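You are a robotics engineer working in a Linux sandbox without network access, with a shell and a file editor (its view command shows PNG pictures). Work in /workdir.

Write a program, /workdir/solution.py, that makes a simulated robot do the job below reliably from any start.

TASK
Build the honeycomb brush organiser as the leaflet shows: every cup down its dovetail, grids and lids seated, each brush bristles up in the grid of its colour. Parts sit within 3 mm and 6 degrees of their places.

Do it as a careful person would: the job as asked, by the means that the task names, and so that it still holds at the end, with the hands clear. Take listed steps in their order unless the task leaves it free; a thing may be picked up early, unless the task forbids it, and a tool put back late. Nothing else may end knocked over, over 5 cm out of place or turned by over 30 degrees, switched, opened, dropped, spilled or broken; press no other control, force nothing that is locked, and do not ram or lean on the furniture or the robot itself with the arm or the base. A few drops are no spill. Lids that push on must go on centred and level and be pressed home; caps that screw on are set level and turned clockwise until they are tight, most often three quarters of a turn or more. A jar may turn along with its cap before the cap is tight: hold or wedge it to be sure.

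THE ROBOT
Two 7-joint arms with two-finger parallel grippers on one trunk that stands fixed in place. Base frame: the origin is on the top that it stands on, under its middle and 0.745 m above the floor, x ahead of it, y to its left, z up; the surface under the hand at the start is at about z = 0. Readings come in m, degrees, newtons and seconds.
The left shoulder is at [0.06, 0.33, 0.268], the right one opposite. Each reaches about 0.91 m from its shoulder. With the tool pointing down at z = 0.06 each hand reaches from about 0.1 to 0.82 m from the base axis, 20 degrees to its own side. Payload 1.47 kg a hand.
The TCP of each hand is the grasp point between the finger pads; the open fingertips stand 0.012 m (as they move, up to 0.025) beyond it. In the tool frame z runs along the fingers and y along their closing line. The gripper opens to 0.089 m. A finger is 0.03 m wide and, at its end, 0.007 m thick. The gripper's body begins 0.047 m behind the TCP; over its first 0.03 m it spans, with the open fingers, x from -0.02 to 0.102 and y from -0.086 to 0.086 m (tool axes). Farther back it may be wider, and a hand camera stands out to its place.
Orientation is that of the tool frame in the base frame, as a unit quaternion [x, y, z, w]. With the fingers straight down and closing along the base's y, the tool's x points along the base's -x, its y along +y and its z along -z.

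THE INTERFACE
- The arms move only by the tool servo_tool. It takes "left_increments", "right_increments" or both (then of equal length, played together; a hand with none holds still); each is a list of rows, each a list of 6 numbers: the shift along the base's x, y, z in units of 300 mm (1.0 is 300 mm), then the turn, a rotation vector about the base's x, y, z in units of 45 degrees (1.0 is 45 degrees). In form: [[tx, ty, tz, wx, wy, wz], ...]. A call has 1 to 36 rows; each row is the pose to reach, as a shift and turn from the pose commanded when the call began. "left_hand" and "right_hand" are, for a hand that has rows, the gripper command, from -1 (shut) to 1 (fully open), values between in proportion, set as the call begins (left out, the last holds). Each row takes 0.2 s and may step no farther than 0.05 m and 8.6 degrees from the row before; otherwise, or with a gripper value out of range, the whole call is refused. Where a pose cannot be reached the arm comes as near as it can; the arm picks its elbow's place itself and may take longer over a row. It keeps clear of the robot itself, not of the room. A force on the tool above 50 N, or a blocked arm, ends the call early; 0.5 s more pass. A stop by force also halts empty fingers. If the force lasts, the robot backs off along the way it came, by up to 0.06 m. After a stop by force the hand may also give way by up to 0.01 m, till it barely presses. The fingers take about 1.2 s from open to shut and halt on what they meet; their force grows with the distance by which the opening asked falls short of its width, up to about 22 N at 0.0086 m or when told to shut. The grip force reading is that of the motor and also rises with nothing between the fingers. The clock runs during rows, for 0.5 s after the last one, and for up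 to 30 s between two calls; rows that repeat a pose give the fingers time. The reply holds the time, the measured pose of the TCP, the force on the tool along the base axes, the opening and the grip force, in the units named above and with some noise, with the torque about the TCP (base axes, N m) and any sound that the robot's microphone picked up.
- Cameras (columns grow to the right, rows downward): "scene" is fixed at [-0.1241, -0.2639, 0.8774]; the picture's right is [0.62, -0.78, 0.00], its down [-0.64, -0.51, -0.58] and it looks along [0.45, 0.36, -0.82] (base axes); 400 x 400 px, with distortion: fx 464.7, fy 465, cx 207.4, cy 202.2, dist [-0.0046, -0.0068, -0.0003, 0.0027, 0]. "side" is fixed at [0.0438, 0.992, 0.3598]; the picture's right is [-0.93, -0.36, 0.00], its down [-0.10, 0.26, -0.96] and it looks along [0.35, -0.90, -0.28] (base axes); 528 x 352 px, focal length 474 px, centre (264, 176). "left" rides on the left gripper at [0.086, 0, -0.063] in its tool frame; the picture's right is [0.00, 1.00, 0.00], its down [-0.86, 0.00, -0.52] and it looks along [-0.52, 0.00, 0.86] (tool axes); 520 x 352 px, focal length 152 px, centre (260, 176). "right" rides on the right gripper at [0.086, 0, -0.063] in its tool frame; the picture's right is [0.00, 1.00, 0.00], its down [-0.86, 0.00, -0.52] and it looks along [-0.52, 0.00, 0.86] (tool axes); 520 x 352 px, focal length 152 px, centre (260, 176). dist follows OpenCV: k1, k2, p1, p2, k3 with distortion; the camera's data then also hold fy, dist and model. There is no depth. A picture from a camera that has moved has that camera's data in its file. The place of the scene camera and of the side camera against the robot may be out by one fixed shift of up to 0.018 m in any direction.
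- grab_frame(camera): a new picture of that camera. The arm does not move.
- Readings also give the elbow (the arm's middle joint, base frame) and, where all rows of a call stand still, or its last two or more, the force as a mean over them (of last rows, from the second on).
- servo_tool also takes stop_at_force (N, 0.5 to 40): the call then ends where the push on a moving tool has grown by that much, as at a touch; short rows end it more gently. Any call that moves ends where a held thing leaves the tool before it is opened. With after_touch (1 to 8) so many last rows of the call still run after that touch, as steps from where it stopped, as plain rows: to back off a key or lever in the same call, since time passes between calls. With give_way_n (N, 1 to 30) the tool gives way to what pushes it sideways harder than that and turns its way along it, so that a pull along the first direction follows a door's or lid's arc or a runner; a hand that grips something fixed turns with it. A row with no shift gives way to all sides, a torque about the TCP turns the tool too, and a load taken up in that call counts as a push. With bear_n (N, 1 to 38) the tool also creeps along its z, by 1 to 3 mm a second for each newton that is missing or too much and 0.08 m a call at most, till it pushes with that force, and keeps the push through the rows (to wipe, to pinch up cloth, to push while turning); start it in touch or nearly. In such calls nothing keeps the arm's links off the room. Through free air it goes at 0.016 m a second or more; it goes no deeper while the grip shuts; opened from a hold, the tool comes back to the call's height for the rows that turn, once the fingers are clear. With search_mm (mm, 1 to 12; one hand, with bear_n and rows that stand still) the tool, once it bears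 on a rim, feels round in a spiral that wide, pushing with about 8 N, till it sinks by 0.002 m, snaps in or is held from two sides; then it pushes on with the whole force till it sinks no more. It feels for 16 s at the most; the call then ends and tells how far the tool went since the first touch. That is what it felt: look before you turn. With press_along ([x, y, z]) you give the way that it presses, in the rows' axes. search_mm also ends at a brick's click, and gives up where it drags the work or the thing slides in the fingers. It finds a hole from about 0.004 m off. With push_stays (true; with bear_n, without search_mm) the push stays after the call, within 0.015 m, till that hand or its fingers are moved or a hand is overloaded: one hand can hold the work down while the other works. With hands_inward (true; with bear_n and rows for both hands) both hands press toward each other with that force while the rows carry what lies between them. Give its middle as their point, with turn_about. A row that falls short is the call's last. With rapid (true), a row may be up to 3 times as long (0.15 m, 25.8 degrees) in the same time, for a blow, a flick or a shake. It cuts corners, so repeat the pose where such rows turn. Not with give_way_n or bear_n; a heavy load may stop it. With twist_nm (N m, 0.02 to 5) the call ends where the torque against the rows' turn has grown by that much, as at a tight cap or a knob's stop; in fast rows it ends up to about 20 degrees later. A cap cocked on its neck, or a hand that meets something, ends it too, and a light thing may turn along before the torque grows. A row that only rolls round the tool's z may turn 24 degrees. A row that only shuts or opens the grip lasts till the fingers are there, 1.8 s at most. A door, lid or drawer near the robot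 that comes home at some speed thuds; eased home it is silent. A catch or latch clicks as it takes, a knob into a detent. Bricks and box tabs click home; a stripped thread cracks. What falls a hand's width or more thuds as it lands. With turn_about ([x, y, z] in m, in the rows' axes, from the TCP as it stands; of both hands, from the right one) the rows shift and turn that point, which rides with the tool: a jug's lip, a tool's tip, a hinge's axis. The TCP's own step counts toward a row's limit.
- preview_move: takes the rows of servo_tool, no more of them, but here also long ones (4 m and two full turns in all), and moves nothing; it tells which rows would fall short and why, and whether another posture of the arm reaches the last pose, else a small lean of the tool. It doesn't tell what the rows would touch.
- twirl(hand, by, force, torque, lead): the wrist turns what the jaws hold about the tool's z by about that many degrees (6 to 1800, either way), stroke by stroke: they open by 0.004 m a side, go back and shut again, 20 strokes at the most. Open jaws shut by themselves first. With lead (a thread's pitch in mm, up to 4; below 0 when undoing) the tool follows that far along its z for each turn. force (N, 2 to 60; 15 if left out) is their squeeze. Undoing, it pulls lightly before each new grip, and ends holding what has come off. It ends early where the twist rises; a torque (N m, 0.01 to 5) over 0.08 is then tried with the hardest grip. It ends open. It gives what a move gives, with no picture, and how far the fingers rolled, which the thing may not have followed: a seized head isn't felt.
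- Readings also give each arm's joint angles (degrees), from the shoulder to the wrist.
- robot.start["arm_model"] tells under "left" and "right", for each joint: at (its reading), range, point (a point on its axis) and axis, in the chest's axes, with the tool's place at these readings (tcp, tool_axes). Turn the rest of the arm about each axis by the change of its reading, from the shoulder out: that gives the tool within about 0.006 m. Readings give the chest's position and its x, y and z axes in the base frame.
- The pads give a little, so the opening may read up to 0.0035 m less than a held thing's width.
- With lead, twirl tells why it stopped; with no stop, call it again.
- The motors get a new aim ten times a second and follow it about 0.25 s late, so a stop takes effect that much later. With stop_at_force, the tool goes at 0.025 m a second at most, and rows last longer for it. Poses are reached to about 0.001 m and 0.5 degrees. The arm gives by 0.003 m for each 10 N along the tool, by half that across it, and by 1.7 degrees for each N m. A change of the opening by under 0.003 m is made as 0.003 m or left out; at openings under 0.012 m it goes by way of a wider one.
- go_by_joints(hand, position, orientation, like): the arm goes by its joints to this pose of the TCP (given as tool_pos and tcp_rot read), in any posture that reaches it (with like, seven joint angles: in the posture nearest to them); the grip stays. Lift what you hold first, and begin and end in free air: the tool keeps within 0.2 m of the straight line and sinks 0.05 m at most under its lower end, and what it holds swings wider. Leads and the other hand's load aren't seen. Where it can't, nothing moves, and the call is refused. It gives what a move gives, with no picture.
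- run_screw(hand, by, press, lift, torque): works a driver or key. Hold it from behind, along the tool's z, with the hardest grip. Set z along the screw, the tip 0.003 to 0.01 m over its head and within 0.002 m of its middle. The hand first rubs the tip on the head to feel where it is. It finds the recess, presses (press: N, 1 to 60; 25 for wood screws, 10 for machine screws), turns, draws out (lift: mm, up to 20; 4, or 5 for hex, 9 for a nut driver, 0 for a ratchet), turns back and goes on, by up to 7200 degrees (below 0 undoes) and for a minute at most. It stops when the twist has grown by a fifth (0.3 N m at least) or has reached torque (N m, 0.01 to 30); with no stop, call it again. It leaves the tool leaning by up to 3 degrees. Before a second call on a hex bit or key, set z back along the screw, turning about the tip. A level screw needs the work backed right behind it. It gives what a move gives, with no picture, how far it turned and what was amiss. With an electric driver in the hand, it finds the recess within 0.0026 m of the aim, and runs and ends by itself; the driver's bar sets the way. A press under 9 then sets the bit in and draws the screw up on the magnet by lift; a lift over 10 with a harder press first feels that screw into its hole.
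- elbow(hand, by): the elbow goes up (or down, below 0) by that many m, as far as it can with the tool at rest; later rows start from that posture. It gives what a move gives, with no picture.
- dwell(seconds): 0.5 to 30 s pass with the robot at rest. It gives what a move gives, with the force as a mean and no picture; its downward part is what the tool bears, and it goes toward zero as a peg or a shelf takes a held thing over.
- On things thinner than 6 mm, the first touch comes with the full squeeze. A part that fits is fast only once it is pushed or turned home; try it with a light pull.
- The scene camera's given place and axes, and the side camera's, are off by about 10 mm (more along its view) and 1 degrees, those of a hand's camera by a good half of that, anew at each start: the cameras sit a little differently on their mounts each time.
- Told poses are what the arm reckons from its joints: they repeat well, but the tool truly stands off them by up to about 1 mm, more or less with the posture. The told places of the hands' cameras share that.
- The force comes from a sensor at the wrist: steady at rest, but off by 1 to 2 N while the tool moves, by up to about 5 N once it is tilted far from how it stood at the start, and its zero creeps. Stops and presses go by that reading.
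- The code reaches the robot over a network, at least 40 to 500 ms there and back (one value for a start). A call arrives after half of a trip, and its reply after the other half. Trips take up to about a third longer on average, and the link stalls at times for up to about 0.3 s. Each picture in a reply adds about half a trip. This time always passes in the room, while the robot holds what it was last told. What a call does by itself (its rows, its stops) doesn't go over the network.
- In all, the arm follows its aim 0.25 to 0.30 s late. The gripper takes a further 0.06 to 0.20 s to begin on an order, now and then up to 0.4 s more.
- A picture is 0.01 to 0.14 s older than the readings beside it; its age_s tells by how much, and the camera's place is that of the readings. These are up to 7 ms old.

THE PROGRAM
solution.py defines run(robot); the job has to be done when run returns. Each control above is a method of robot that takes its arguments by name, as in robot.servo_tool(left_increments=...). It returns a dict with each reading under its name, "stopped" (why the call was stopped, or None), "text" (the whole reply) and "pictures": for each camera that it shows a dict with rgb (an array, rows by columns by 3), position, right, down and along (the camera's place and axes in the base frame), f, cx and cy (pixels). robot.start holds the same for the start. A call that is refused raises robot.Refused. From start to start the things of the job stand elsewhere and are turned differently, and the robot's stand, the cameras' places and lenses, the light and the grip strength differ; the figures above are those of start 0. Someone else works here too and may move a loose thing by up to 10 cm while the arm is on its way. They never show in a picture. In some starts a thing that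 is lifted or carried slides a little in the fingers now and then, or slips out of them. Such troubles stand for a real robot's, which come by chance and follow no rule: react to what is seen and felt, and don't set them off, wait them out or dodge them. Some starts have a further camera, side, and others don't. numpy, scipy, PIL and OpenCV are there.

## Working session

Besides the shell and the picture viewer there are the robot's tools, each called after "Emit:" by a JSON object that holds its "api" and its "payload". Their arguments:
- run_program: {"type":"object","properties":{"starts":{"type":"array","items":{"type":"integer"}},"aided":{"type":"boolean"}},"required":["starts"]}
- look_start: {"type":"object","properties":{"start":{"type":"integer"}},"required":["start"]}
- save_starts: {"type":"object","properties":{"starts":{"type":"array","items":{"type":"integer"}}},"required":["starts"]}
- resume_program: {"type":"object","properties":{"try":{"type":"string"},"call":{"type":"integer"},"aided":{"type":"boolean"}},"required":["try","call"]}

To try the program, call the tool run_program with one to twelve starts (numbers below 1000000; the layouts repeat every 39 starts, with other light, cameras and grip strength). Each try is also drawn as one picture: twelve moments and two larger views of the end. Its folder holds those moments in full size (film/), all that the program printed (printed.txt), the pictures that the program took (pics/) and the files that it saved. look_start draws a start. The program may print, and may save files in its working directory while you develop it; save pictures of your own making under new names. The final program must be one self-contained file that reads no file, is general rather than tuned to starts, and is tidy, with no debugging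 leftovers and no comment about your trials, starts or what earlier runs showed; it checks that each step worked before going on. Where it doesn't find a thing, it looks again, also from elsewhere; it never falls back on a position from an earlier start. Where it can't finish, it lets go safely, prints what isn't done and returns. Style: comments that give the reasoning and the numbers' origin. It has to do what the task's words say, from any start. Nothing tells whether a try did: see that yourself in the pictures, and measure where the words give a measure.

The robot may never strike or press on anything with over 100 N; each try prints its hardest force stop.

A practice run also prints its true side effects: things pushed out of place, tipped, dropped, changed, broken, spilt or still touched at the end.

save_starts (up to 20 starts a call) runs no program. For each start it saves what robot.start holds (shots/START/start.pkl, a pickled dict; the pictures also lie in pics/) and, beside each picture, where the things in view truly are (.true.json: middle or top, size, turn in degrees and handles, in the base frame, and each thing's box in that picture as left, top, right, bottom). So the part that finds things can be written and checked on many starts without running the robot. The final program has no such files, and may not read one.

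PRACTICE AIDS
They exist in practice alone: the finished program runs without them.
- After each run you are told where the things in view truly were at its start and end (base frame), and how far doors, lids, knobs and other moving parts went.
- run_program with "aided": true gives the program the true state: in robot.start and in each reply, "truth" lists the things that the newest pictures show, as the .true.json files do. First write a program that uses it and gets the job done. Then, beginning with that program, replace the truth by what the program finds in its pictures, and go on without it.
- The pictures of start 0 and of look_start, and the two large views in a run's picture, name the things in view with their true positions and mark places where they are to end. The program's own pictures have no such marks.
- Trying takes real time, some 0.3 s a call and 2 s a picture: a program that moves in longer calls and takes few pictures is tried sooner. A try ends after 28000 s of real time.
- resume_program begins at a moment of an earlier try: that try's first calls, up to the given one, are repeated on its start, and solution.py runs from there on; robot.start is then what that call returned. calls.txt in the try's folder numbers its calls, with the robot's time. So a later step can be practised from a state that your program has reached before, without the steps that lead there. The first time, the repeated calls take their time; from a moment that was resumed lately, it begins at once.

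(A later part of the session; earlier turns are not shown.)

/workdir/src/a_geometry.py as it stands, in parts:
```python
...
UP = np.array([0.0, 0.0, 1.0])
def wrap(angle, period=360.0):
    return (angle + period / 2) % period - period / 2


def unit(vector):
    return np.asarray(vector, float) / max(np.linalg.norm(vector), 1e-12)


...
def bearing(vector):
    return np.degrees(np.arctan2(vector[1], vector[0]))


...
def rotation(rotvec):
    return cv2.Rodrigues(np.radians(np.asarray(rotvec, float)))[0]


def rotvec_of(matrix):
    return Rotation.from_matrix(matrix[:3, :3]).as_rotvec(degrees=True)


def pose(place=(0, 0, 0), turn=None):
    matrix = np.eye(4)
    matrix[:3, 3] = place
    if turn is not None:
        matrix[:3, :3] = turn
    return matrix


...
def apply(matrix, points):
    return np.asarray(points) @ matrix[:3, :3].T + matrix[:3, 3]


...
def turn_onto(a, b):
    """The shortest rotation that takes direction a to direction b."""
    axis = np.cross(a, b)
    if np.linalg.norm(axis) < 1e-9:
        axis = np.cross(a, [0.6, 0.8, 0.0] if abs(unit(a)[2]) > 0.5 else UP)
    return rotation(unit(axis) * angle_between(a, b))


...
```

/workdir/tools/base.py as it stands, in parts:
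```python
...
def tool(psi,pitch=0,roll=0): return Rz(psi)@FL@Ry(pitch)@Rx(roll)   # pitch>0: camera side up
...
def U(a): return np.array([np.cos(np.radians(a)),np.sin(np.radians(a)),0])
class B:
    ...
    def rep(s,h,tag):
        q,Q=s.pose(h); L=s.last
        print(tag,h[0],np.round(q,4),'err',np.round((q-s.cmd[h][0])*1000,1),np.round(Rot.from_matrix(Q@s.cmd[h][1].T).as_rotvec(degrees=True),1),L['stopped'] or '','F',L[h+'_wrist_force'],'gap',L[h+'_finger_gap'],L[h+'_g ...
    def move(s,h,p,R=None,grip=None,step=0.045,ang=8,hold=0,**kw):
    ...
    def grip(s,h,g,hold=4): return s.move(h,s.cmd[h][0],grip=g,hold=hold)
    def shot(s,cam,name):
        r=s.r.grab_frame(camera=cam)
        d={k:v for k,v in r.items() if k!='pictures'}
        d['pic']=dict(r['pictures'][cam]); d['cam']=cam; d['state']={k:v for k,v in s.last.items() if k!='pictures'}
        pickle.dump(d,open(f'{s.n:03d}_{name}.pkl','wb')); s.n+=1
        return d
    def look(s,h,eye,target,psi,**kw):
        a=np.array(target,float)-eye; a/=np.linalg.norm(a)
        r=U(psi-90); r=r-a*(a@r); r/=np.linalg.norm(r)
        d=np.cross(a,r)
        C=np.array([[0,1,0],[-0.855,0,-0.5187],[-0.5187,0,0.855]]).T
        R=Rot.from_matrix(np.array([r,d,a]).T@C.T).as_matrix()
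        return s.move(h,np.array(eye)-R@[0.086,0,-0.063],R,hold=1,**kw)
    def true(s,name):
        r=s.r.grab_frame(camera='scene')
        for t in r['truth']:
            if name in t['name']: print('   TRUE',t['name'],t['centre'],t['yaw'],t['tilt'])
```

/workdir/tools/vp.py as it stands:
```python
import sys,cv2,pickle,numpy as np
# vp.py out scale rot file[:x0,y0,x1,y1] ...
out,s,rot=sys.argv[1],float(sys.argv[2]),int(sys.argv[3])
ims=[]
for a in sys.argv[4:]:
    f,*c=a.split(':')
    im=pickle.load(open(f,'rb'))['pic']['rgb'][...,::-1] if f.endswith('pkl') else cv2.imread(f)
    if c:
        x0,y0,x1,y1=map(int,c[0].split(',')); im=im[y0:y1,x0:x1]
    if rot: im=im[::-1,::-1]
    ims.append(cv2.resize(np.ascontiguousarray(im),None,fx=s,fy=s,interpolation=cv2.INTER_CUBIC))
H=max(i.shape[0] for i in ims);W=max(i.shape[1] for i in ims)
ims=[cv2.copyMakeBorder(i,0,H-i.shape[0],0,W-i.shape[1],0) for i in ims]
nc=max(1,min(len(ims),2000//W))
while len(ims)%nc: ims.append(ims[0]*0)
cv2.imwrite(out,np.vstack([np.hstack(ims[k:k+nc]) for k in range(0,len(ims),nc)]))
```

View /workdir/v/a.png

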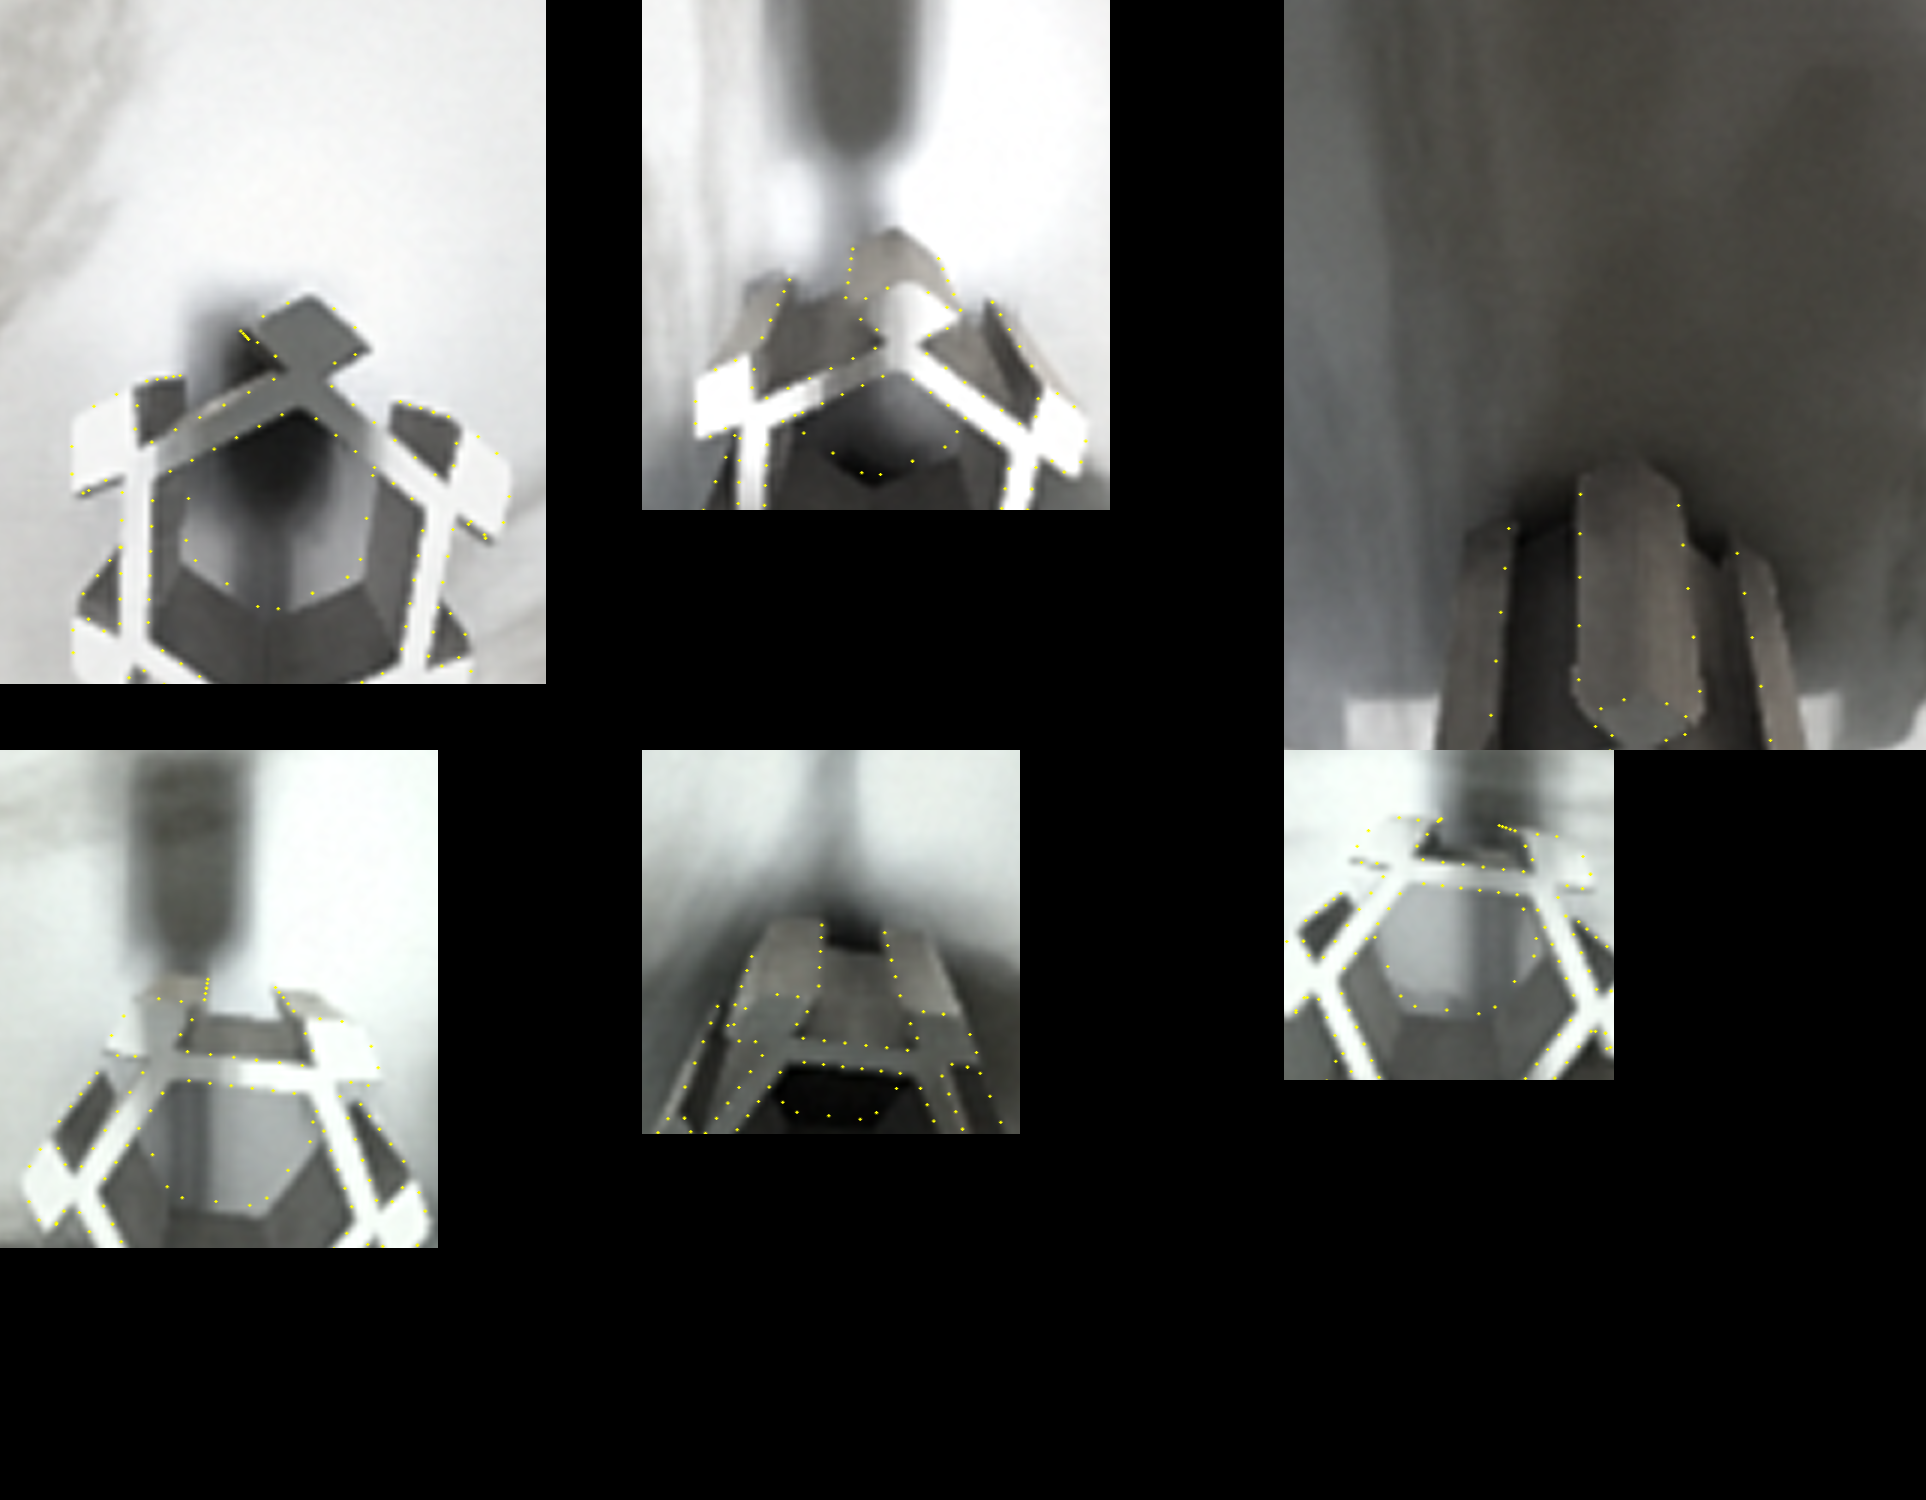

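```bash
cd /workdir; cat > src/k_test.py <<'E'
class Kinematics:
    def __init__(self, model, chest):
        self.at = np.array(model["at"]); self.limits = np.array(model["range"])
        self.points = apply(chest, model["point"]); self.axes = np.array([unit(chest[:3,:3]@a) for a in model["axis"]])
        self.home = chest @ pose(model["tcp"], Rotation.from_matrix(np.array(model["tool_axes"]).T).as_matrix())
        self.sense = np.sign(self.axes[0, 2])
    def forward(self, q):
        T = np.eye(4); P=[];A=[]
        for p,a,d in zip(self.points,self.axes,q-self.at):
            P.append(apply(T,p)); A.append(T[:3,:3]@a)
            R=rotation(a*d); T=T@pose(p-R@p,R)
        return T@self.home,np.array(P),np.array(A)
    def solve(self, goal, q, free=(0,1,3,4,5,6)):
        q=np.array(q,float); free=list(free)
        for k in range(40):
            T,P,A=self.forward(q)
            e=np.r_[goal[:3,3]-T[:3,3],.2*np.radians(rotvec_of(goal[:3,:3]@T[:3,:3].T))]
            if np.linalg.norm(e)<2e-4: return q
            J=np.vstack([np.cross(A,T[:3,3]-P).T,.2*A.T])[:,free]
            d=np.degrees(J.T@np.linalg.solve(J@J.T+1e-4*np.eye(6),e))
            q[free]+=d*min(1,25/np.abs(d).max())
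    def posture(self, goal, sw=0):
        az=bearing(goal[:3,3]-self.points[0]); psi=bearing(turn_onto(goal[:3,2],-UP)@goal[:3,0])
        q=self.solve(goal,[self.sense*az,-20,sw,130,0,70,-self.sense*wrap(psi-az)])
        if q is not None: q[6]=wrap(q[6])
        return q
E
cat src/a_geometry.py src/k_test.py tools/base.py > solution.py; cat >> solution.py <<'E'
def run(robot):
    b=B(robot); L,R='left','right'
    K={h:Kinematics(robot.start['arm_model'][h],pose(robot.start['chest position'])) for h in(L,R)}
    def go(h,p,Rm,sw=0):
        q=K[h].posture(pose(p,Rm),sw); t=b.last['time']
        b.last=robot.go_by_joints(hand=h,position=list(map(float,p)),orientation=list(Rot.from_matrix(Rm).as_quat()),like=list(q))
        b.cmd[h]=(np.array(p,float),Rm); b.rep(h,'go'); print('    want',np.round(q),'dt',b.last['time']-t)
    S=np.array([.2801,.2122,0.072]); Z=UP
    go(R,[.3,-.25,.3],tool(0))
    for c,yaw,a,sg in (([.294,.383,.1],-64,53.4,-1),([.398,.371,.1],-147,-6.6,1)):
        c=np.array(c); psi=yaw+180+sg*30
        go(L,c+Z*.15,tool(psi)); b.move(L,c+Z*.04,grip=.7,hold=1); b.shot(L,'pre')
        b.move(L,c+Z*.002,step=.02); b.grip(L,-1)
        b.move(L,c+Z*.13); b.shot(L,'held')
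        T=S+U(a)*.0520; psi=a+180+sg*30
        go(L,T+Z*.16,tool(psi))
        b.move(L,T+Z*(.094+.005),hold=2); b.shot(L,'hover'); b.true('tall')
        b.move(L,T+Z*(.094-.066),step=.004,stop_at_force=5); b.shot(L,'ins'); b.true('tall'); b.true('stand')
        b.grip(L,.5); b.move(L,T+Z*.16); b.true('tall')
    for psi in (-90,30): b.move(L,S+U(23)*.045+Z*.07-U(psi)*.07,tool(psi),hold=1); b.shot(L,'top')
    go(L,[.3,.45,.3],tool(-90))
    H=np.array([.28,.05,.22])
    b.look(L,H+[0,.17,-.03],H+[0,0,-.02],90)
    for c,nm in(([.25,-.075,.035],'lid'),([.301,-.006,.035],'grid')):
        c=np.array(c)
        go(R,c+Z*.2,tool(120)); b.move(R,c+Z*.02,grip=-.2,hold=1); b.shot(R,nm)
        b.move(R,c+Z*.02+U(-60)*.04,hold=1); b.shot(R,nm); b.move(R,c+Z*.02)
        b.move(R,c+Z*.010,step=.01); b.grip(R,-1); b.shot(R,nm+'at'); b.move(R,c+Z*.18); b.shot(R,nm+'held'); b.true(nm)
        b.move(R,H,tool(120),hold=1); b.shot(L,nm+'side'); b.move(R,H,tool(180),hold=1); b.shot(L,nm+'side')
        b.move(R,H,tool(180,0,-35),hold=1); b.shot(L,nm+'side'); b.move(R,H,tool(180,0,35),hold=1); b.shot(L,nm+'side')
        b.move(R,c+Z*.18,tool(120))
        if nm=='lid':
            b.move(R,c+Z*.02); b.move(R,c+Z*.005,step=.004,stop_at_force=4); b.grip(R,-.2); b.move(R,c+Z*.2)
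    go(L,[.3,.5,.3],tool(-90))
    T=S+U(-6.6)*.052; T[2]=.102
    b.move(R,T+Z*.1,tool(120-6.6)); b.move(R,T+Z*.042,hold=2); b.shot(R,'gridhover')
    b.move(R,T+Z*.02,step=.003,stop_at_force=5); b.shot(R,'gridins'); b.true('purple brush')
    b.move(R,T+Z*.02,step=.003,stop_at_force=20); b.true('purple brush')
    b.grip(R,-.3); b.move(R,T+Z*.06,hold=1); b.shot(R,'gridon');b.move(R,T+Z*.04-U(113)*.06,hold=1); b.shot(R,'gridon'); b.true('purple brush')
    b.move(R,T+Z*.16)
    c=np.array([.408,-.066,.168])
    go(R,c+Z*.08,tool(90)); b.shot(R,'brush'); b.move(R,c+Z*.03,grip=-.3,hold=1); b.shot(R,'brush')
    b.move(R,c-Z*.02,step=.02); b.grip(R,-1); b.shot(R,'brushat'); b.move(R,c+Z*.1,step=.02); b.shot(R,'brushheld'); b.true('purple cheek')
    H=np.array([.30,.05,.33]); b.move(R,H,tool(180))
    b.move(L,[.3,.4,.3]); b.look(L,H+[0,.16,-.09],H+[0,0,-.07],90); b.shot(L,'brushside'); b.move(R,H,tool(120),hold=1); b.shot(L,'brushside')
E
```

```text
(no output)
```

Emit:
{"api": "run_program", "payload": {"starts": [2], "aided": true}}

```text
start 2: the program ran to its end; ended at 178 s after 123 calls; force stops 0; side effects: hc cheek brush0 is still touched; picture: runs/005_start2/film.png
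truly, at the start (base frame, m): honeycomb stand middle [0.28, 0.212, 0.036], turned 173.0 degrees; tall hexagon cup middle [0.294, 0.383, 0.054], turned -64.0 degrees; black brush grid middle [0.4, 0.007, 0.022], turned 156.0 degrees; black eye brush middle [0.365, -0.066, 0.088], turned -90.0 degrees; black eye brush middle [0.408, -0.111, 0.088], turned -90.0 degrees; black eye brush middle [0.365, -0.156, 0.088], turned -90.0 degrees; tall hexagon cup middle [0.398, 0.371, 0.054], turned -147.0 degrees; purple brush grid middle [0.301, -0.006, 0.022], turned 0.0 degrees; purple cheek brush middle [0.408, -0.066, 0.088], turned -90.0 degrees; purple cheek brush middle [0.365, -0.111, 0.088], turned -90.0 degrees; purple cheek brush middle [0.408, -0.156, 0.088], turned -90.0 degrees; medium hexagon cup middle [0.273, 0.464, 0.043], turned 3.0 degrees; hexagon lid middle [0.219, 0.015, 0.022], turned 4.0 degrees; medium hexagon cup middle [0.409, 0.504, 0.043], turned -36.0 degrees; hexagon lid middle [0.25, -0.075, 0.022], turned -90.0 degrees; low hexagon cup middle [0.282, 0.581, 0.032], turned -81.0 degrees
truly, at the end (base frame, m): honeycomb stand middle [0.28, 0.212, 0.036], turned 173.0 degrees; tall hexagon cup middle [0.31, 0.252, 0.058], turned 53.0 degrees; black brush grid middle [0.4, 0.007, 0.022], turned 156.0 degrees; black eye brush middle [0.365, -0.066, 0.088], turned -90.0 degrees; black eye brush middle [0.408, -0.111, 0.088], turned -90.0 degrees; black eye brush middle [0.365, -0.156, 0.088], turned -90.0 degrees; tall hexagon cup middle [0.33, 0.207, 0.058], turned -5.0 degrees; purple brush grid middle [0.333, 0.207, 0.109], turned -3.0 degrees; purple cheek brush middle [0.3, 0.05, 0.271], turned -60.0 degrees; purple cheek brush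 middle [0.365, -0.111, 0.088], turned -90.0 degrees; purple cheek brush middle [0.408, -0.156, 0.088], turned -90.0 degrees; medium hexagon cup middle [0.273, 0.464, 0.043], turned 3.0 degrees; hexagon lid middle [0.219, 0.015, 0.022], turned 4.0 degrees; medium hexagon cup middle [0.409, 0.504, 0.043], turned -36.0 degrees; hexagon lid middle [0.25, -0.075, 0.022], turned -90.0 degrees; low hexagon cup middle [0.282, 0.581, 0.032], turned -81.0 degrees
ged by as much as was asked; the commanded pose now lies on the row's line, as far along as the tool got"]
   TRUE purple brush grid [0.333, 0.207, 0.109] -4.0 0
move r [0.3322 0.2082 0.1342] err [ 0.4  2.  12.2] [ 0.4 -0.2 -0. ]  F [-2.4, -5.3, 16.9] gap 0.0115 23.7 t 143.2 [ 61  30   2  92  -1  58 -50] 
   TRUE purple brush grid [0.333, 0.208, 0.108] -3.0 0
move r [0.3322 0.2081 0.1341] err [ 0.  -0.1 -0.1] [-0.  -0.   0.1]  F [0.0, -0.2, 0.2] gap 0.031 0.1 t 146.2 [ 61  30   2  92  -1  58 -50] 
move r [0.3306 0.2038 0.1497] err [ -1.2  -2.4 -12.3] [-0.7  0.   0.2]  F [0.1, -0.3, 0.2] gap 0.031 0.0 t 147.3 [ 61  29   3  91  -2  60 -49] 
move r [0.3555 0.1509 0.1425] err [ 0.3 -0.1  0.5] [ 0.  -0.  -0.2]  F [-0.1, -0.2, 0.3] gap 0.031 0.0 t 149.1 [ 57  23   2 102  -1  56 -54] 
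   TRUE purple brush grid [0.333, 0.207, 0.109] -3.0 0
move r [0.332  0.2062 0.2614] err [ 0.2 -0.  -0.6] [-0. -0.  0.]  F [0.0, -0.2, 0.0] gap 0.031 0.0 t 151.7 [ 60  26   4  77  -2  77 -49] 
go r [ 0.4083 -0.065   0.2476] err [ 0.3  1.  -0.4] [0.  0.2 0.3]  F [-0.1, -0.2, 0.1] gap 0.031 0.0 t 154.2 [ 43  -7  -5 121  -1  66 -52] 
    want [ 37.  -7.   0. 121.   0.  66. -53.] dt 2.5
move r [ 0.4082 -0.0652  0.1981] err [0.2 0.8 0.1] [0.  0.2 0.3]  F [0.1, -0.2, 0.3] gap 0.031 0.0 t 156.5 [ 42  -4  -5 127   0  58 -53] 
move r [ 0.4072 -0.066   0.1475] err [-0.8  0.  -0.5] [-0.1  0.2  0.3]  F [0.0, -0.1, 0.1] gap 0.031 0.0 t 158.1 [ 42   0  -5 131   0  49 -53] 
move r [ 0.4072 -0.0661  0.1478] err [-0.8 -0.1 -0.2] [0.  0.2 0. ]  F [0.1, -0.3, 0.1] gap 0.0151 23.8 t 160.4 [ 42   0  -5 131   0  49 -53] 
move r [ 0.4077 -0.0664  0.2687] err [-0.3 -0.4  0.7] [0.  0.2 0. ]  F [0.1, -0.1, 0.2] gap 0.0151 24.0 t 162.5 [ 41  -8  -4 118   0  69 -52] 
   TRUE purple cheek brush [0.408, -0.067, 0.209] -90.0 0
   TRUE purple cheek brush [0.365, -0.111, 0.088] -90.0 0
   TRUE purple cheek brush [0.408, -0.156, 0.088] -90.0 0
move r [0.2996 0.0507 0.3302] err [-0.4  0.7  0.2] [-0.1 -0.2  0.3]  F [0.1, -0.3, -0.2] gap 0.0151 24.0 t 166.2 [  54   -6    4  107    0   79 -123] 
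move l [0.2995 0.4    0.2996] err [-0.5  0.  -0.4] [ 0.2 -0.2  0.1]  F [-0.1, 0.1, -0.1] gap 0.0662 0.0 t 167.4 [ -28  -47    8  143    6   84 -113] 
move l [0.2996 0.1175 0.2924] err [-0.4  0.1 -0.3] [-0.   0.2 -0.5]  F [2.8, -2.0, 1.1] gap 0.0662 0.1 t 175.3 [-47 -55  33 160  81 113  56] 
move r [0.3001 0.0501 0.3304] err [0.1 0.1 0.4] [ 0.   0.  -0.1]  F [0.1, -0.3, 0.2] gap 0.0151 23.8 t 178.0 [ 50  -6   7 106   1  79 -63]
```

```bash
cd /workdir; R=runs/005_start2; sed 's/stopped in row \([0-9]*\)[^F]*F/STOP\1 F/; s/\["stopped.*//' $R/printed.txt | head -82 | grep -v 'TRUE hexagon' | cut -c1-190; ls $R | tr '\n' ' '
```

```text
go r [ 0.2998 -0.2505  0.2996] err [-0.2 -0.5 -0.4] [ 0.   0.3 -0.2]  F [0.1, 0.0, -0.1] gap 0.0889 0.0 t 3.9 [ 17 -45   1 142   0  83  18] 
    want [ 18. -46.   0. 142.   0.  83.  18.] dt 3.9
go l [0.2938 0.3827 0.2504] err [-0.2 -0.3  0.4] [-0.  -0.2  0. ]  F [0.1, 0.1, 0.0] gap 0.0889 0.0 t 9.3 [-14 -49   1 152   1  77  73] 
    want [-13. -49.   0. 152.   0.  77.  73.] dt 5.4
move l [0.2935 0.3834 0.1402] err [-0.5  0.4  0.2] [0. 0. 0.]  F [0.0, 0.2, 0.1] gap 0.076 0.0 t 10.8 [-14 -43   1 168   1  55  72] 
move l [0.2934 0.3831 0.1021] err [-0.6  0.1  0.1] [0. 0. 0.]  F [0.1, 0.1, 0.1] gap 0.076 0.1 t 12.1 [-14 -37   2 172   2  46  72] 
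move l [0.2936 0.3828 0.1022] err [-0.4 -0.2  0.2] [-0.  -0.2  0. ]  F [0.0, 0.0, 0.0] gap 0.0511 23.4 t 14.4 [-14 -37   2 172   2  46  72] 
move l [0.2934 0.3829 0.2297] err [-0.6 -0.1 -0.3] [-0.  -0.2  0. ]  F [0.0, 0.0, -0.6] gap 0.0511 23.5 t 15.7 [-14 -49   1 156   1  73  73] 
go l [0.3113 0.254  0.2321] err [0.2 0.1 0.1] [-0.1 -0.1  0. ]  F [-0.1, 0.2, -0.5] gap 0.0511 23.6 t 20.9 [  18  -43   -1  152   -1   71 -139] 
    want [  17.  -43.    0.  152.    0.   71. -140.] dt 5.199999999999999
move l [0.3105 0.2535 0.1711] err [-0.6 -0.4  0.1] [-0.1 -0.1  0.1]  F [-0.1, 0.0, -0.4] gap 0.0511 23.3 t 22.4 [  19  -40   -2  161   -1   59 -138] 
   TRUE tall hexagon cup [0.311, 0.253, 0.123] 54.0 1
   TRUE tall hexagon cup [0.398, 0.371, 0.054] -147.0 0
move l [0.3108 0.2539 0.1566] err [-0.3 -0.  56.6] [-0.1  0.1  0.1] STOP6 F [-0.3, 0.1, -0.5] gap 0.0511 23.7 t 24.8 [  19  -39   -2  162   -2   56 -138] 
   TRUE tall hexagon cup [0.311, 0.252, 0.109] 53.0 1
   TRUE tall hexagon cup [0.398, 0.371, 0.054] -147.0 0
   TRUE honeycomb stand [0.28, 0.212, 0.036] 173.0 0
move l [0.3108 0.2539 0.1567] err [0.  0.  0.1] [-0.1 -0.1  0. ]  F [0.0, 0.0, 0.0] gap 0.0662 0.0 t 27.7 [  19  -39   -2  162   -2   56 -138] 
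move l [0.311  0.2542 0.2317] err [-0.1  0.3 -0.3] [-0.1 -0.1  0. ]  F [-0.1, 0.0, -0.2] gap 0.0662 0.1 t 28.8 [  20  -44   -2  152   -2   71 -138] 
   TRUE tall hexagon cup [0.31, 0.252, 0.058] 52.0 0
   TRUE tall hexagon cup [0.398, 0.371, 0.054] -147.0 0
go l [0.398  0.3715 0.2498] err [ 0.   0.5 -0.2] [-0.3 -0.  -0.2]  F [0.1, -0.1, 0.1] gap 0.0662 0.0 t 33.8 [ -7 -26   0 138   0  68  56] 
    want [ -7. -26.   0. 138.   0.  68.  56.] dt 4.9999999999999964
move l [0.3974 0.371  0.1395] err [-0.6  0.  -0.5] [-0.2  0.  -0.2]  F [0.0, 0.0, 0.2] gap 0.0756 0.0 t 35.2 [ -7 -18   0 151   0  47  56] 
move l [0.3976 0.3713 0.1021] err [-0.4  0.3  0.1] [-0.2  0.  -0.2]  F [0.1, -0.2, -0.1] gap 0.0756 0.1 t 36.6 [ -7 -12   0 153   0  39  56] 
move l [0.3974 0.3713 0.1022] err [-0.6  0.3  0.2] [-0.3 -0.  -0.2]  F [0.0, 0.0, 0.2] gap 0.0511 23.9 t 39.0 [ -7 -12   0 153   0  39  56] 
move l [0.3974 0.3708 0.2297] err [-0.6 -0.2 -0.3] [-0.3 -0.  -0.2]  F [0.1, 0.3, -0.6] gap 0.0511 23.2 t 40.3 [ -7 -25   0 141   0  64  56] 
go l [0.3314 0.2063 0.2321] err [-0.4  0.1  0.1] [ 0.  -0.1  0.3]  F [0.2, 0.1, -0.6] gap 0.0511 23.2 t 45.1 [  26  -35   -1  147   -1   67 -131] 
    want [  24.  -35.    0.  147.    0.   67. -132.] dt 4.800000000000004
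move l [0.3312 0.2062 0.1711] err [-0.6 -0.   0.1] [ 0.  -0.1  0.3]  F [0.1, 0.1, -0.4] gap 0.0511 22.8 t 46.6 [  26  -31   -1  155   -1   56 -131] 
   TRUE tall hexagon cup [0.31, 0.252, 0.058] 52.0 0
   TRUE tall hexagon cup [0.331, 0.207, 0.123] -6.0 1
move l [0.3317 0.2059 0.1265] err [-0.1 -0.3 26.5] [-0.1  0.3  0.4] STOP13 F [-0.3, -0.2, 0.6] gap 0.0511 22.6 t 50.5 [  26  -25   -2  159   -1   46 -131] 
   TRUE tall hexagon cup [0.31, 0.252, 0.058] 52.0 0
   TRUE tall hexagon cup [0.33, 0.207, 0.079] -6.0 1
   TRUE honeycomb stand [0.28, 0.212, 0.036] 173.0 0
move l [0.3317 0.2059 0.1265] err [0. 0. 0.] [-0.   0.  -0.4]  F [0.2, 0.0, 0.0] gap 0.0662 0.1 t 53.3 [  26  -25   -2  159   -1   46 -132] 
move l [0.3313 0.2067 0.2323] err [-0.5  0.5  0.3] [-0.2 -0.4 -0.4]  F [0.1, 0.5, 0.2] gap 0.0662 0.0 t 54.6 [  27  -35   -2  147   -1   67 -131] 
   TRUE tall hexagon cup [0.31, 0.252, 0.058] 52.0 0
   TRUE tall hexagon cup [0.33, 0.206, 0.073] -7.0 3
move l [0.3222 0.3003 0.1418] err [ 0.7  0.5 -0.2] [ 0.1 -0.1 -0.6]  F [-0.1, 0.0, -0.1] gap 0.0662 0.0 t 57.6 [  6 -36   1 164   0  52 -84] 
move l [0.2609 0.1949 0.1421] err [-0.   0.1  0.1] [-0.1  0.3 -0.6]  F [0.2, 0.3, 0.0] gap 0.0662 0.0 t 61.7 [ -5 -53  40 165  34  65  35] 
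go l [0.3    0.4499 0.3006] err [ 0.  -0.1  0.6] [-0.   0.2  0.2]  F [0.3, 0.0, 0.0] gap 0.0662 0.1 t 65.8 [ -26  -42    0  140    0   82 -116] 
    want [ -27.  -42.    0.  141.    0.   82. -117.] dt 4.099999999999994
move l [0.2799 0.124  0.2366] err [-0.1 -0.1  0. ] [-0.2  0.   0. ]  F [2.3, -2.2, 1.0] gap 0.0662 0.0 t 73.6 [-41 -56  34 168  80 105  52] 
go r [ 0.2498 -0.0749  0.235 ] err [-0.2  0.1 -0. ] [-0.1  0.1  0.1]  F [-0.1, -0.2, -0.1] gap 0.0889 0.1 t 76.2 [ 53 -30   0 144   0  67 -67] 
    want [ 53. -30.   0. 144.   0.  67. -67.] dt 2.6000000000000085
move r [ 0.2495 -0.0751  0.055 ] err [-0.5 -0.1 -0. ] [ 0.  0. -0.]  F [-0.1, -0.1, 0.3] gap 0.036 0.0 t 77.9 [ 53  -8   1 160   0  28 -67] 
move r [ 0.2699 -0.1101  0.055 ] err [-0.1 -0.5 -0. ] [ 0.1 -0.1 -0. ]  F [-0.2, 0.0, 0.3] gap 0.036 0.2 t 79.2 [ 49 -11  -3 162  -1  28 -73] 
move r [ 0.2497 -0.0745  0.0548] err [-0.3  0.5 -0.2] [-0.1 -0.1  0.1]  F [-0.1, 0.0, 0.1] gap 0.036 0.0 t 80.4 [ 52  -8   1 160   0  28 -67] 
move r [ 0.2499 -0.0751  0.0446] err [-0.1 -0.1 -0.4] [ 0.  0. -0.]  F [0.1, -0.2, 0.0] gap 0.036 0.2 t 81.5 [ 52  -6   1 160   0  26 -67] 
move r [ 0.2499 -0.0748  0.0455] err [-0.1  0.2  0.5] [ 0.1 -0.1 -0. ]  F [0.0, 0.2, 1.8] gap 0.0148 23.9 t 83.8 [ 52  -6   1 160   0  26 -67] 
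move r [ 0.2496 -0.0759  0.2145] err [-0.4 -0.9 -0.5] [ 0.1 -0.1 -0. ]  F [0.3, -0.2, -0.3] gap 0.0148 24.1 t 85.6 [ 52 -30   1 147   1  63 -67] 
move r [0.2803 0.0503 0.22  ] err [0.3 0.3 0. ] [ 0.1 -0.1 -0. ]  F [0.0, -0.2, -0.2] gap 0.0148 23.9 t 87.6 [ 53  -5   6 124   1  61 -61] 
move r [0.28   0.05   0.2195] err [ 0.   0.  -0.5] [ 0.2  0.2 -0.2]  F [0.0, -0.1, 0.1] gap 0.0148 23.3 t 90.3 [  55   -5    5  124    1   61 -120] 
move r [0.2799 0.0499 0.2201] err [-0.1 -0.1  0.1] [-0.1  0.1  0. ]  F [0.1, -0.2, 0.1] gap 0.0148 24.2 t 92.5 [  66  -21  -11  150   37   26 -155] 
move r [0.2795 0.0496 0.22  ] err [-0.5 -0.4  0. ] [-0.  -0.1 -0.1]  F [0.2, -0.1, -0.1] gap 0.0148 23.6 t 95.4 [  61   22    8   91  -15  101 -109] 
move r [ 0.2495 -0.0749  0.2152] err [-0.5  0.1  0.2] [ 0.   0.  -0.3]  F [-0.2, -0.5, -0.1] gap 0.0148 23.3 t 98.8 [ 54 -30   0 147   0  63 -66] 
move r [ 0.2502 -0.0751  0.0547] err [ 0.2 -0.1 -0.3] [-0.2 -0.  -0.2]  F [-0.1, -0.3, 0.1] gap 0.0148 23.9 t 100.2 [ 53  -8   0 160   0  29 -66] 
move r [ 0.2503 -0.0751  0.0452] err [ 0.3 -0.1  5.2] [-0.1 -0.1 -0.1] STOP4 F [0.0, -0.2, 0.6] gap 0.0148 24.0 t 101.8 [ 53  -6   0 160   0  26 -66] 
move r [ 0.2503 -0.0751  0.0452] err [0. 0. 0.] [0. 0. 0.]  F [0.0, -0.1, 0.2] gap 0.0356 0.0 t 104.1 [ 53  -6   0 160   0  26 -66] 
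move r [ 0.2496 -0.0748  0.2352] err [-0.4  0.2  0.2] [ 0.1 -0.1  0. ]  F [0.1, -0.3, 0.1] gap 0.0356 0.0 t 105.9 [ 52 -30   1 144   0  66 -67] 
go r [ 0.301  -0.0058  0.2347] err [ 0.   0.2 -0.3] [-0.1  0.1 -0.1]  F [0.0, -0.2, 0.2] gap 0.0356 0.0 t 107.3 [ 52 -13   1 129   0  64 -67] 
    want [ 53. -13.   0. 129.   0.  63. -67.] dt 1.3999999999999915
move r [ 0.3012 -0.006   0.0551] err [0.2 0.  0.1] [-0.1  0.1 -0.3]  F [0.2, -0.1, 0.3] gap 0.0356 0.1 t 109.0 [ 51   6   2 142   0  32 -66] 
move r [ 0.3207 -0.0407  0.0548] err [-0.3 -0.1 -0.2] [ 0.   0.  -0.3]  F [0.0, 0.0, 0.0] gap 0.0356 0.1 t 110.3 [ 48   4   0 145   0  31 -72] 
move r [ 0.3011 -0.0058  0.055 ] err [ 0.1  0.2 -0. ] [-0.1 -0.1 -0.3]  F [-0.1, -0.1, 0.1] gap 0.0356 0.0 t 111.5 [ 50   6   3 142  -1  32 -66] 
move r [ 0.3009 -0.0059  0.0448] err [-0.1  0.1 -0.2] [-0.1  0.1 -0.1]  F [-0.1, 0.1, 0.2] gap 0.0356 0.0 t 112.6 [ 50   8   3 143  -1  30 -66] 
move r [ 0.3009 -0.0058  0.0451] err [-0.1  0.2  0.1] [ 0.   0.  -0.1]  F [0.1, 0.7, 0.9] gap 0.0119 24.3 t 114.9 [ 50   8   3 143  -1  30 -66] 
move r [ 0.3007 -0.0064  0.2148] err [-0.3 -0.4 -0.2] [-0.1  0.1 -0.1]  F [-0.3, 0.0, -0.2] gap 0.0119 23.6 t 116.6 [ 54 -12   0 132   0  60 -66] 
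   TRUE black brush grid [0.4, 0.007, 0.022] 156.0 0
   TRUE purple brush grid [0.301, -0.006, 0.191] 0.0 0
move r [0.2797 0.0507 0.2203] err [-0.3  0.7  0.3] [-0.   0.2 -0.1]  F [0.0, -0.2, 0.0] gap 0.0119 24.1 t 118.4 [ 56  -5   4 124   0  61 -60] 
move r [0.2802 0.0504 0.2198] err [ 0.2  0.4 -0.2] [ 0.   0.  -0.1]  F [0.0, -0.2, -0.1] gap 0.0119 24.6 t 121.1 [  57   -5    2  124    0   61 -120] 
move r [0.2796 0.0497 0.2199] err [-0.4 -0.3 -0.1] [-0.1  0.   0.3]  F [-0.1, 0.0, 0.0] gap 0.0119 24.3 t 123.3 [  68  -21  -12  150   36   26 -154] 
move r [0.2802 0.0495 0.2204] err [ 0.2 -0.5  0.4] [-0.1 -0.1 -0.1]  F [0.1, 0.1, -0.2] gap 0.0119 24.0 t 126.3 [  63   22    6   91  -14  101 -110] 
move r [ 0.3009 -0.0056  0.2149] err [-0.1  0.4 -0.1] [-0.1 -0.1  0.1]  F [0.1, 0.1, -0.2] gap 0.0119 23.8 t 129.6 [ 54 -12  -1 132   0  60 -66] 
go l [0.3    0.5004 0.2998] err [ 0.   0.4 -0.2] [ 0.  -0.3 -0. ]  F [0.0, 0.0, 0.0] gap 0.0662 0.1 t 134.0 [ -33  -37   -2  138   -1   79 -124] 
    want [ -35.  -37.    0.  137.    0.   79. -125.] dt 4.400000000000006
move r [0.3322 0.2056 0.2029] err [ 0.4 -0.6  0.9] [0.2 0.  0.1]  F [0.0, 0.0, 0.0] gap 0.0115 23.9 t 136.6 [ 62  26   2  86  -1  68 -50] 
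000_pre.pkl 001_held.pkl 002_hover.pkl 003_ins.pkl 004_pre.pkl 005_held.pkl 006_hover.pkl 007_ins.pkl 008_top.pkl 009_top.pkl 010_lid.pkl 011_lid.pkl 012_lidat.pkl 013_lidheld.pkl 014_lidside.pkl 015_lidside.pkl 016_lidside.pkl 017_lidside.pkl 018_grid.pkl 019_grid.pkl 020_gridat.pkl 021_gridheld.pkl 022_gridside.pkl 023_gridside.pkl 024_gridside.pkl 025_gridside.pkl 026_gridhover.pkl 027_gridins.pkl 028_gridon.pkl 029_gridon.pkl 030_brush.pkl 031_brush.pkl 032_brushat.pkl 033_brushheld.pkl 034_brushside.pkl 035_brushside.pkl calls.txt film film.png pics printed.txt solution.py 
```

```bash
cd /workdir; R=runs/005_start2; C=190,110,330,250; python3 tools/vp.py v/a.png 3.5 1 $R/01[4-7]_lidside.pkl $R/02[2-5]_gridside.pkl 2>/dev/null; python3 tools/vp.py v/a.png 3.5 1 $(for f in $R/01[4-7]_lidside.pkl $R/02[2-5]_gridside.pkl; do echo $f:$C; done) $(for f in $R/011_lid.pkl $R/013_lidheld.pkl $R/019_grid.pkl $R/021_gridheld.pkl; do echo $f:190,125,330,265; done); python3 tools/vp.py v/b.png 1.9 0 $R/008_top.pkl $R/029_gridon.pkl $R/031_brush.pkl $R/033_brushheld.pkl $R/034_brushside.pkl $R/035_brushside.pkl
```

```text
(no output)
```

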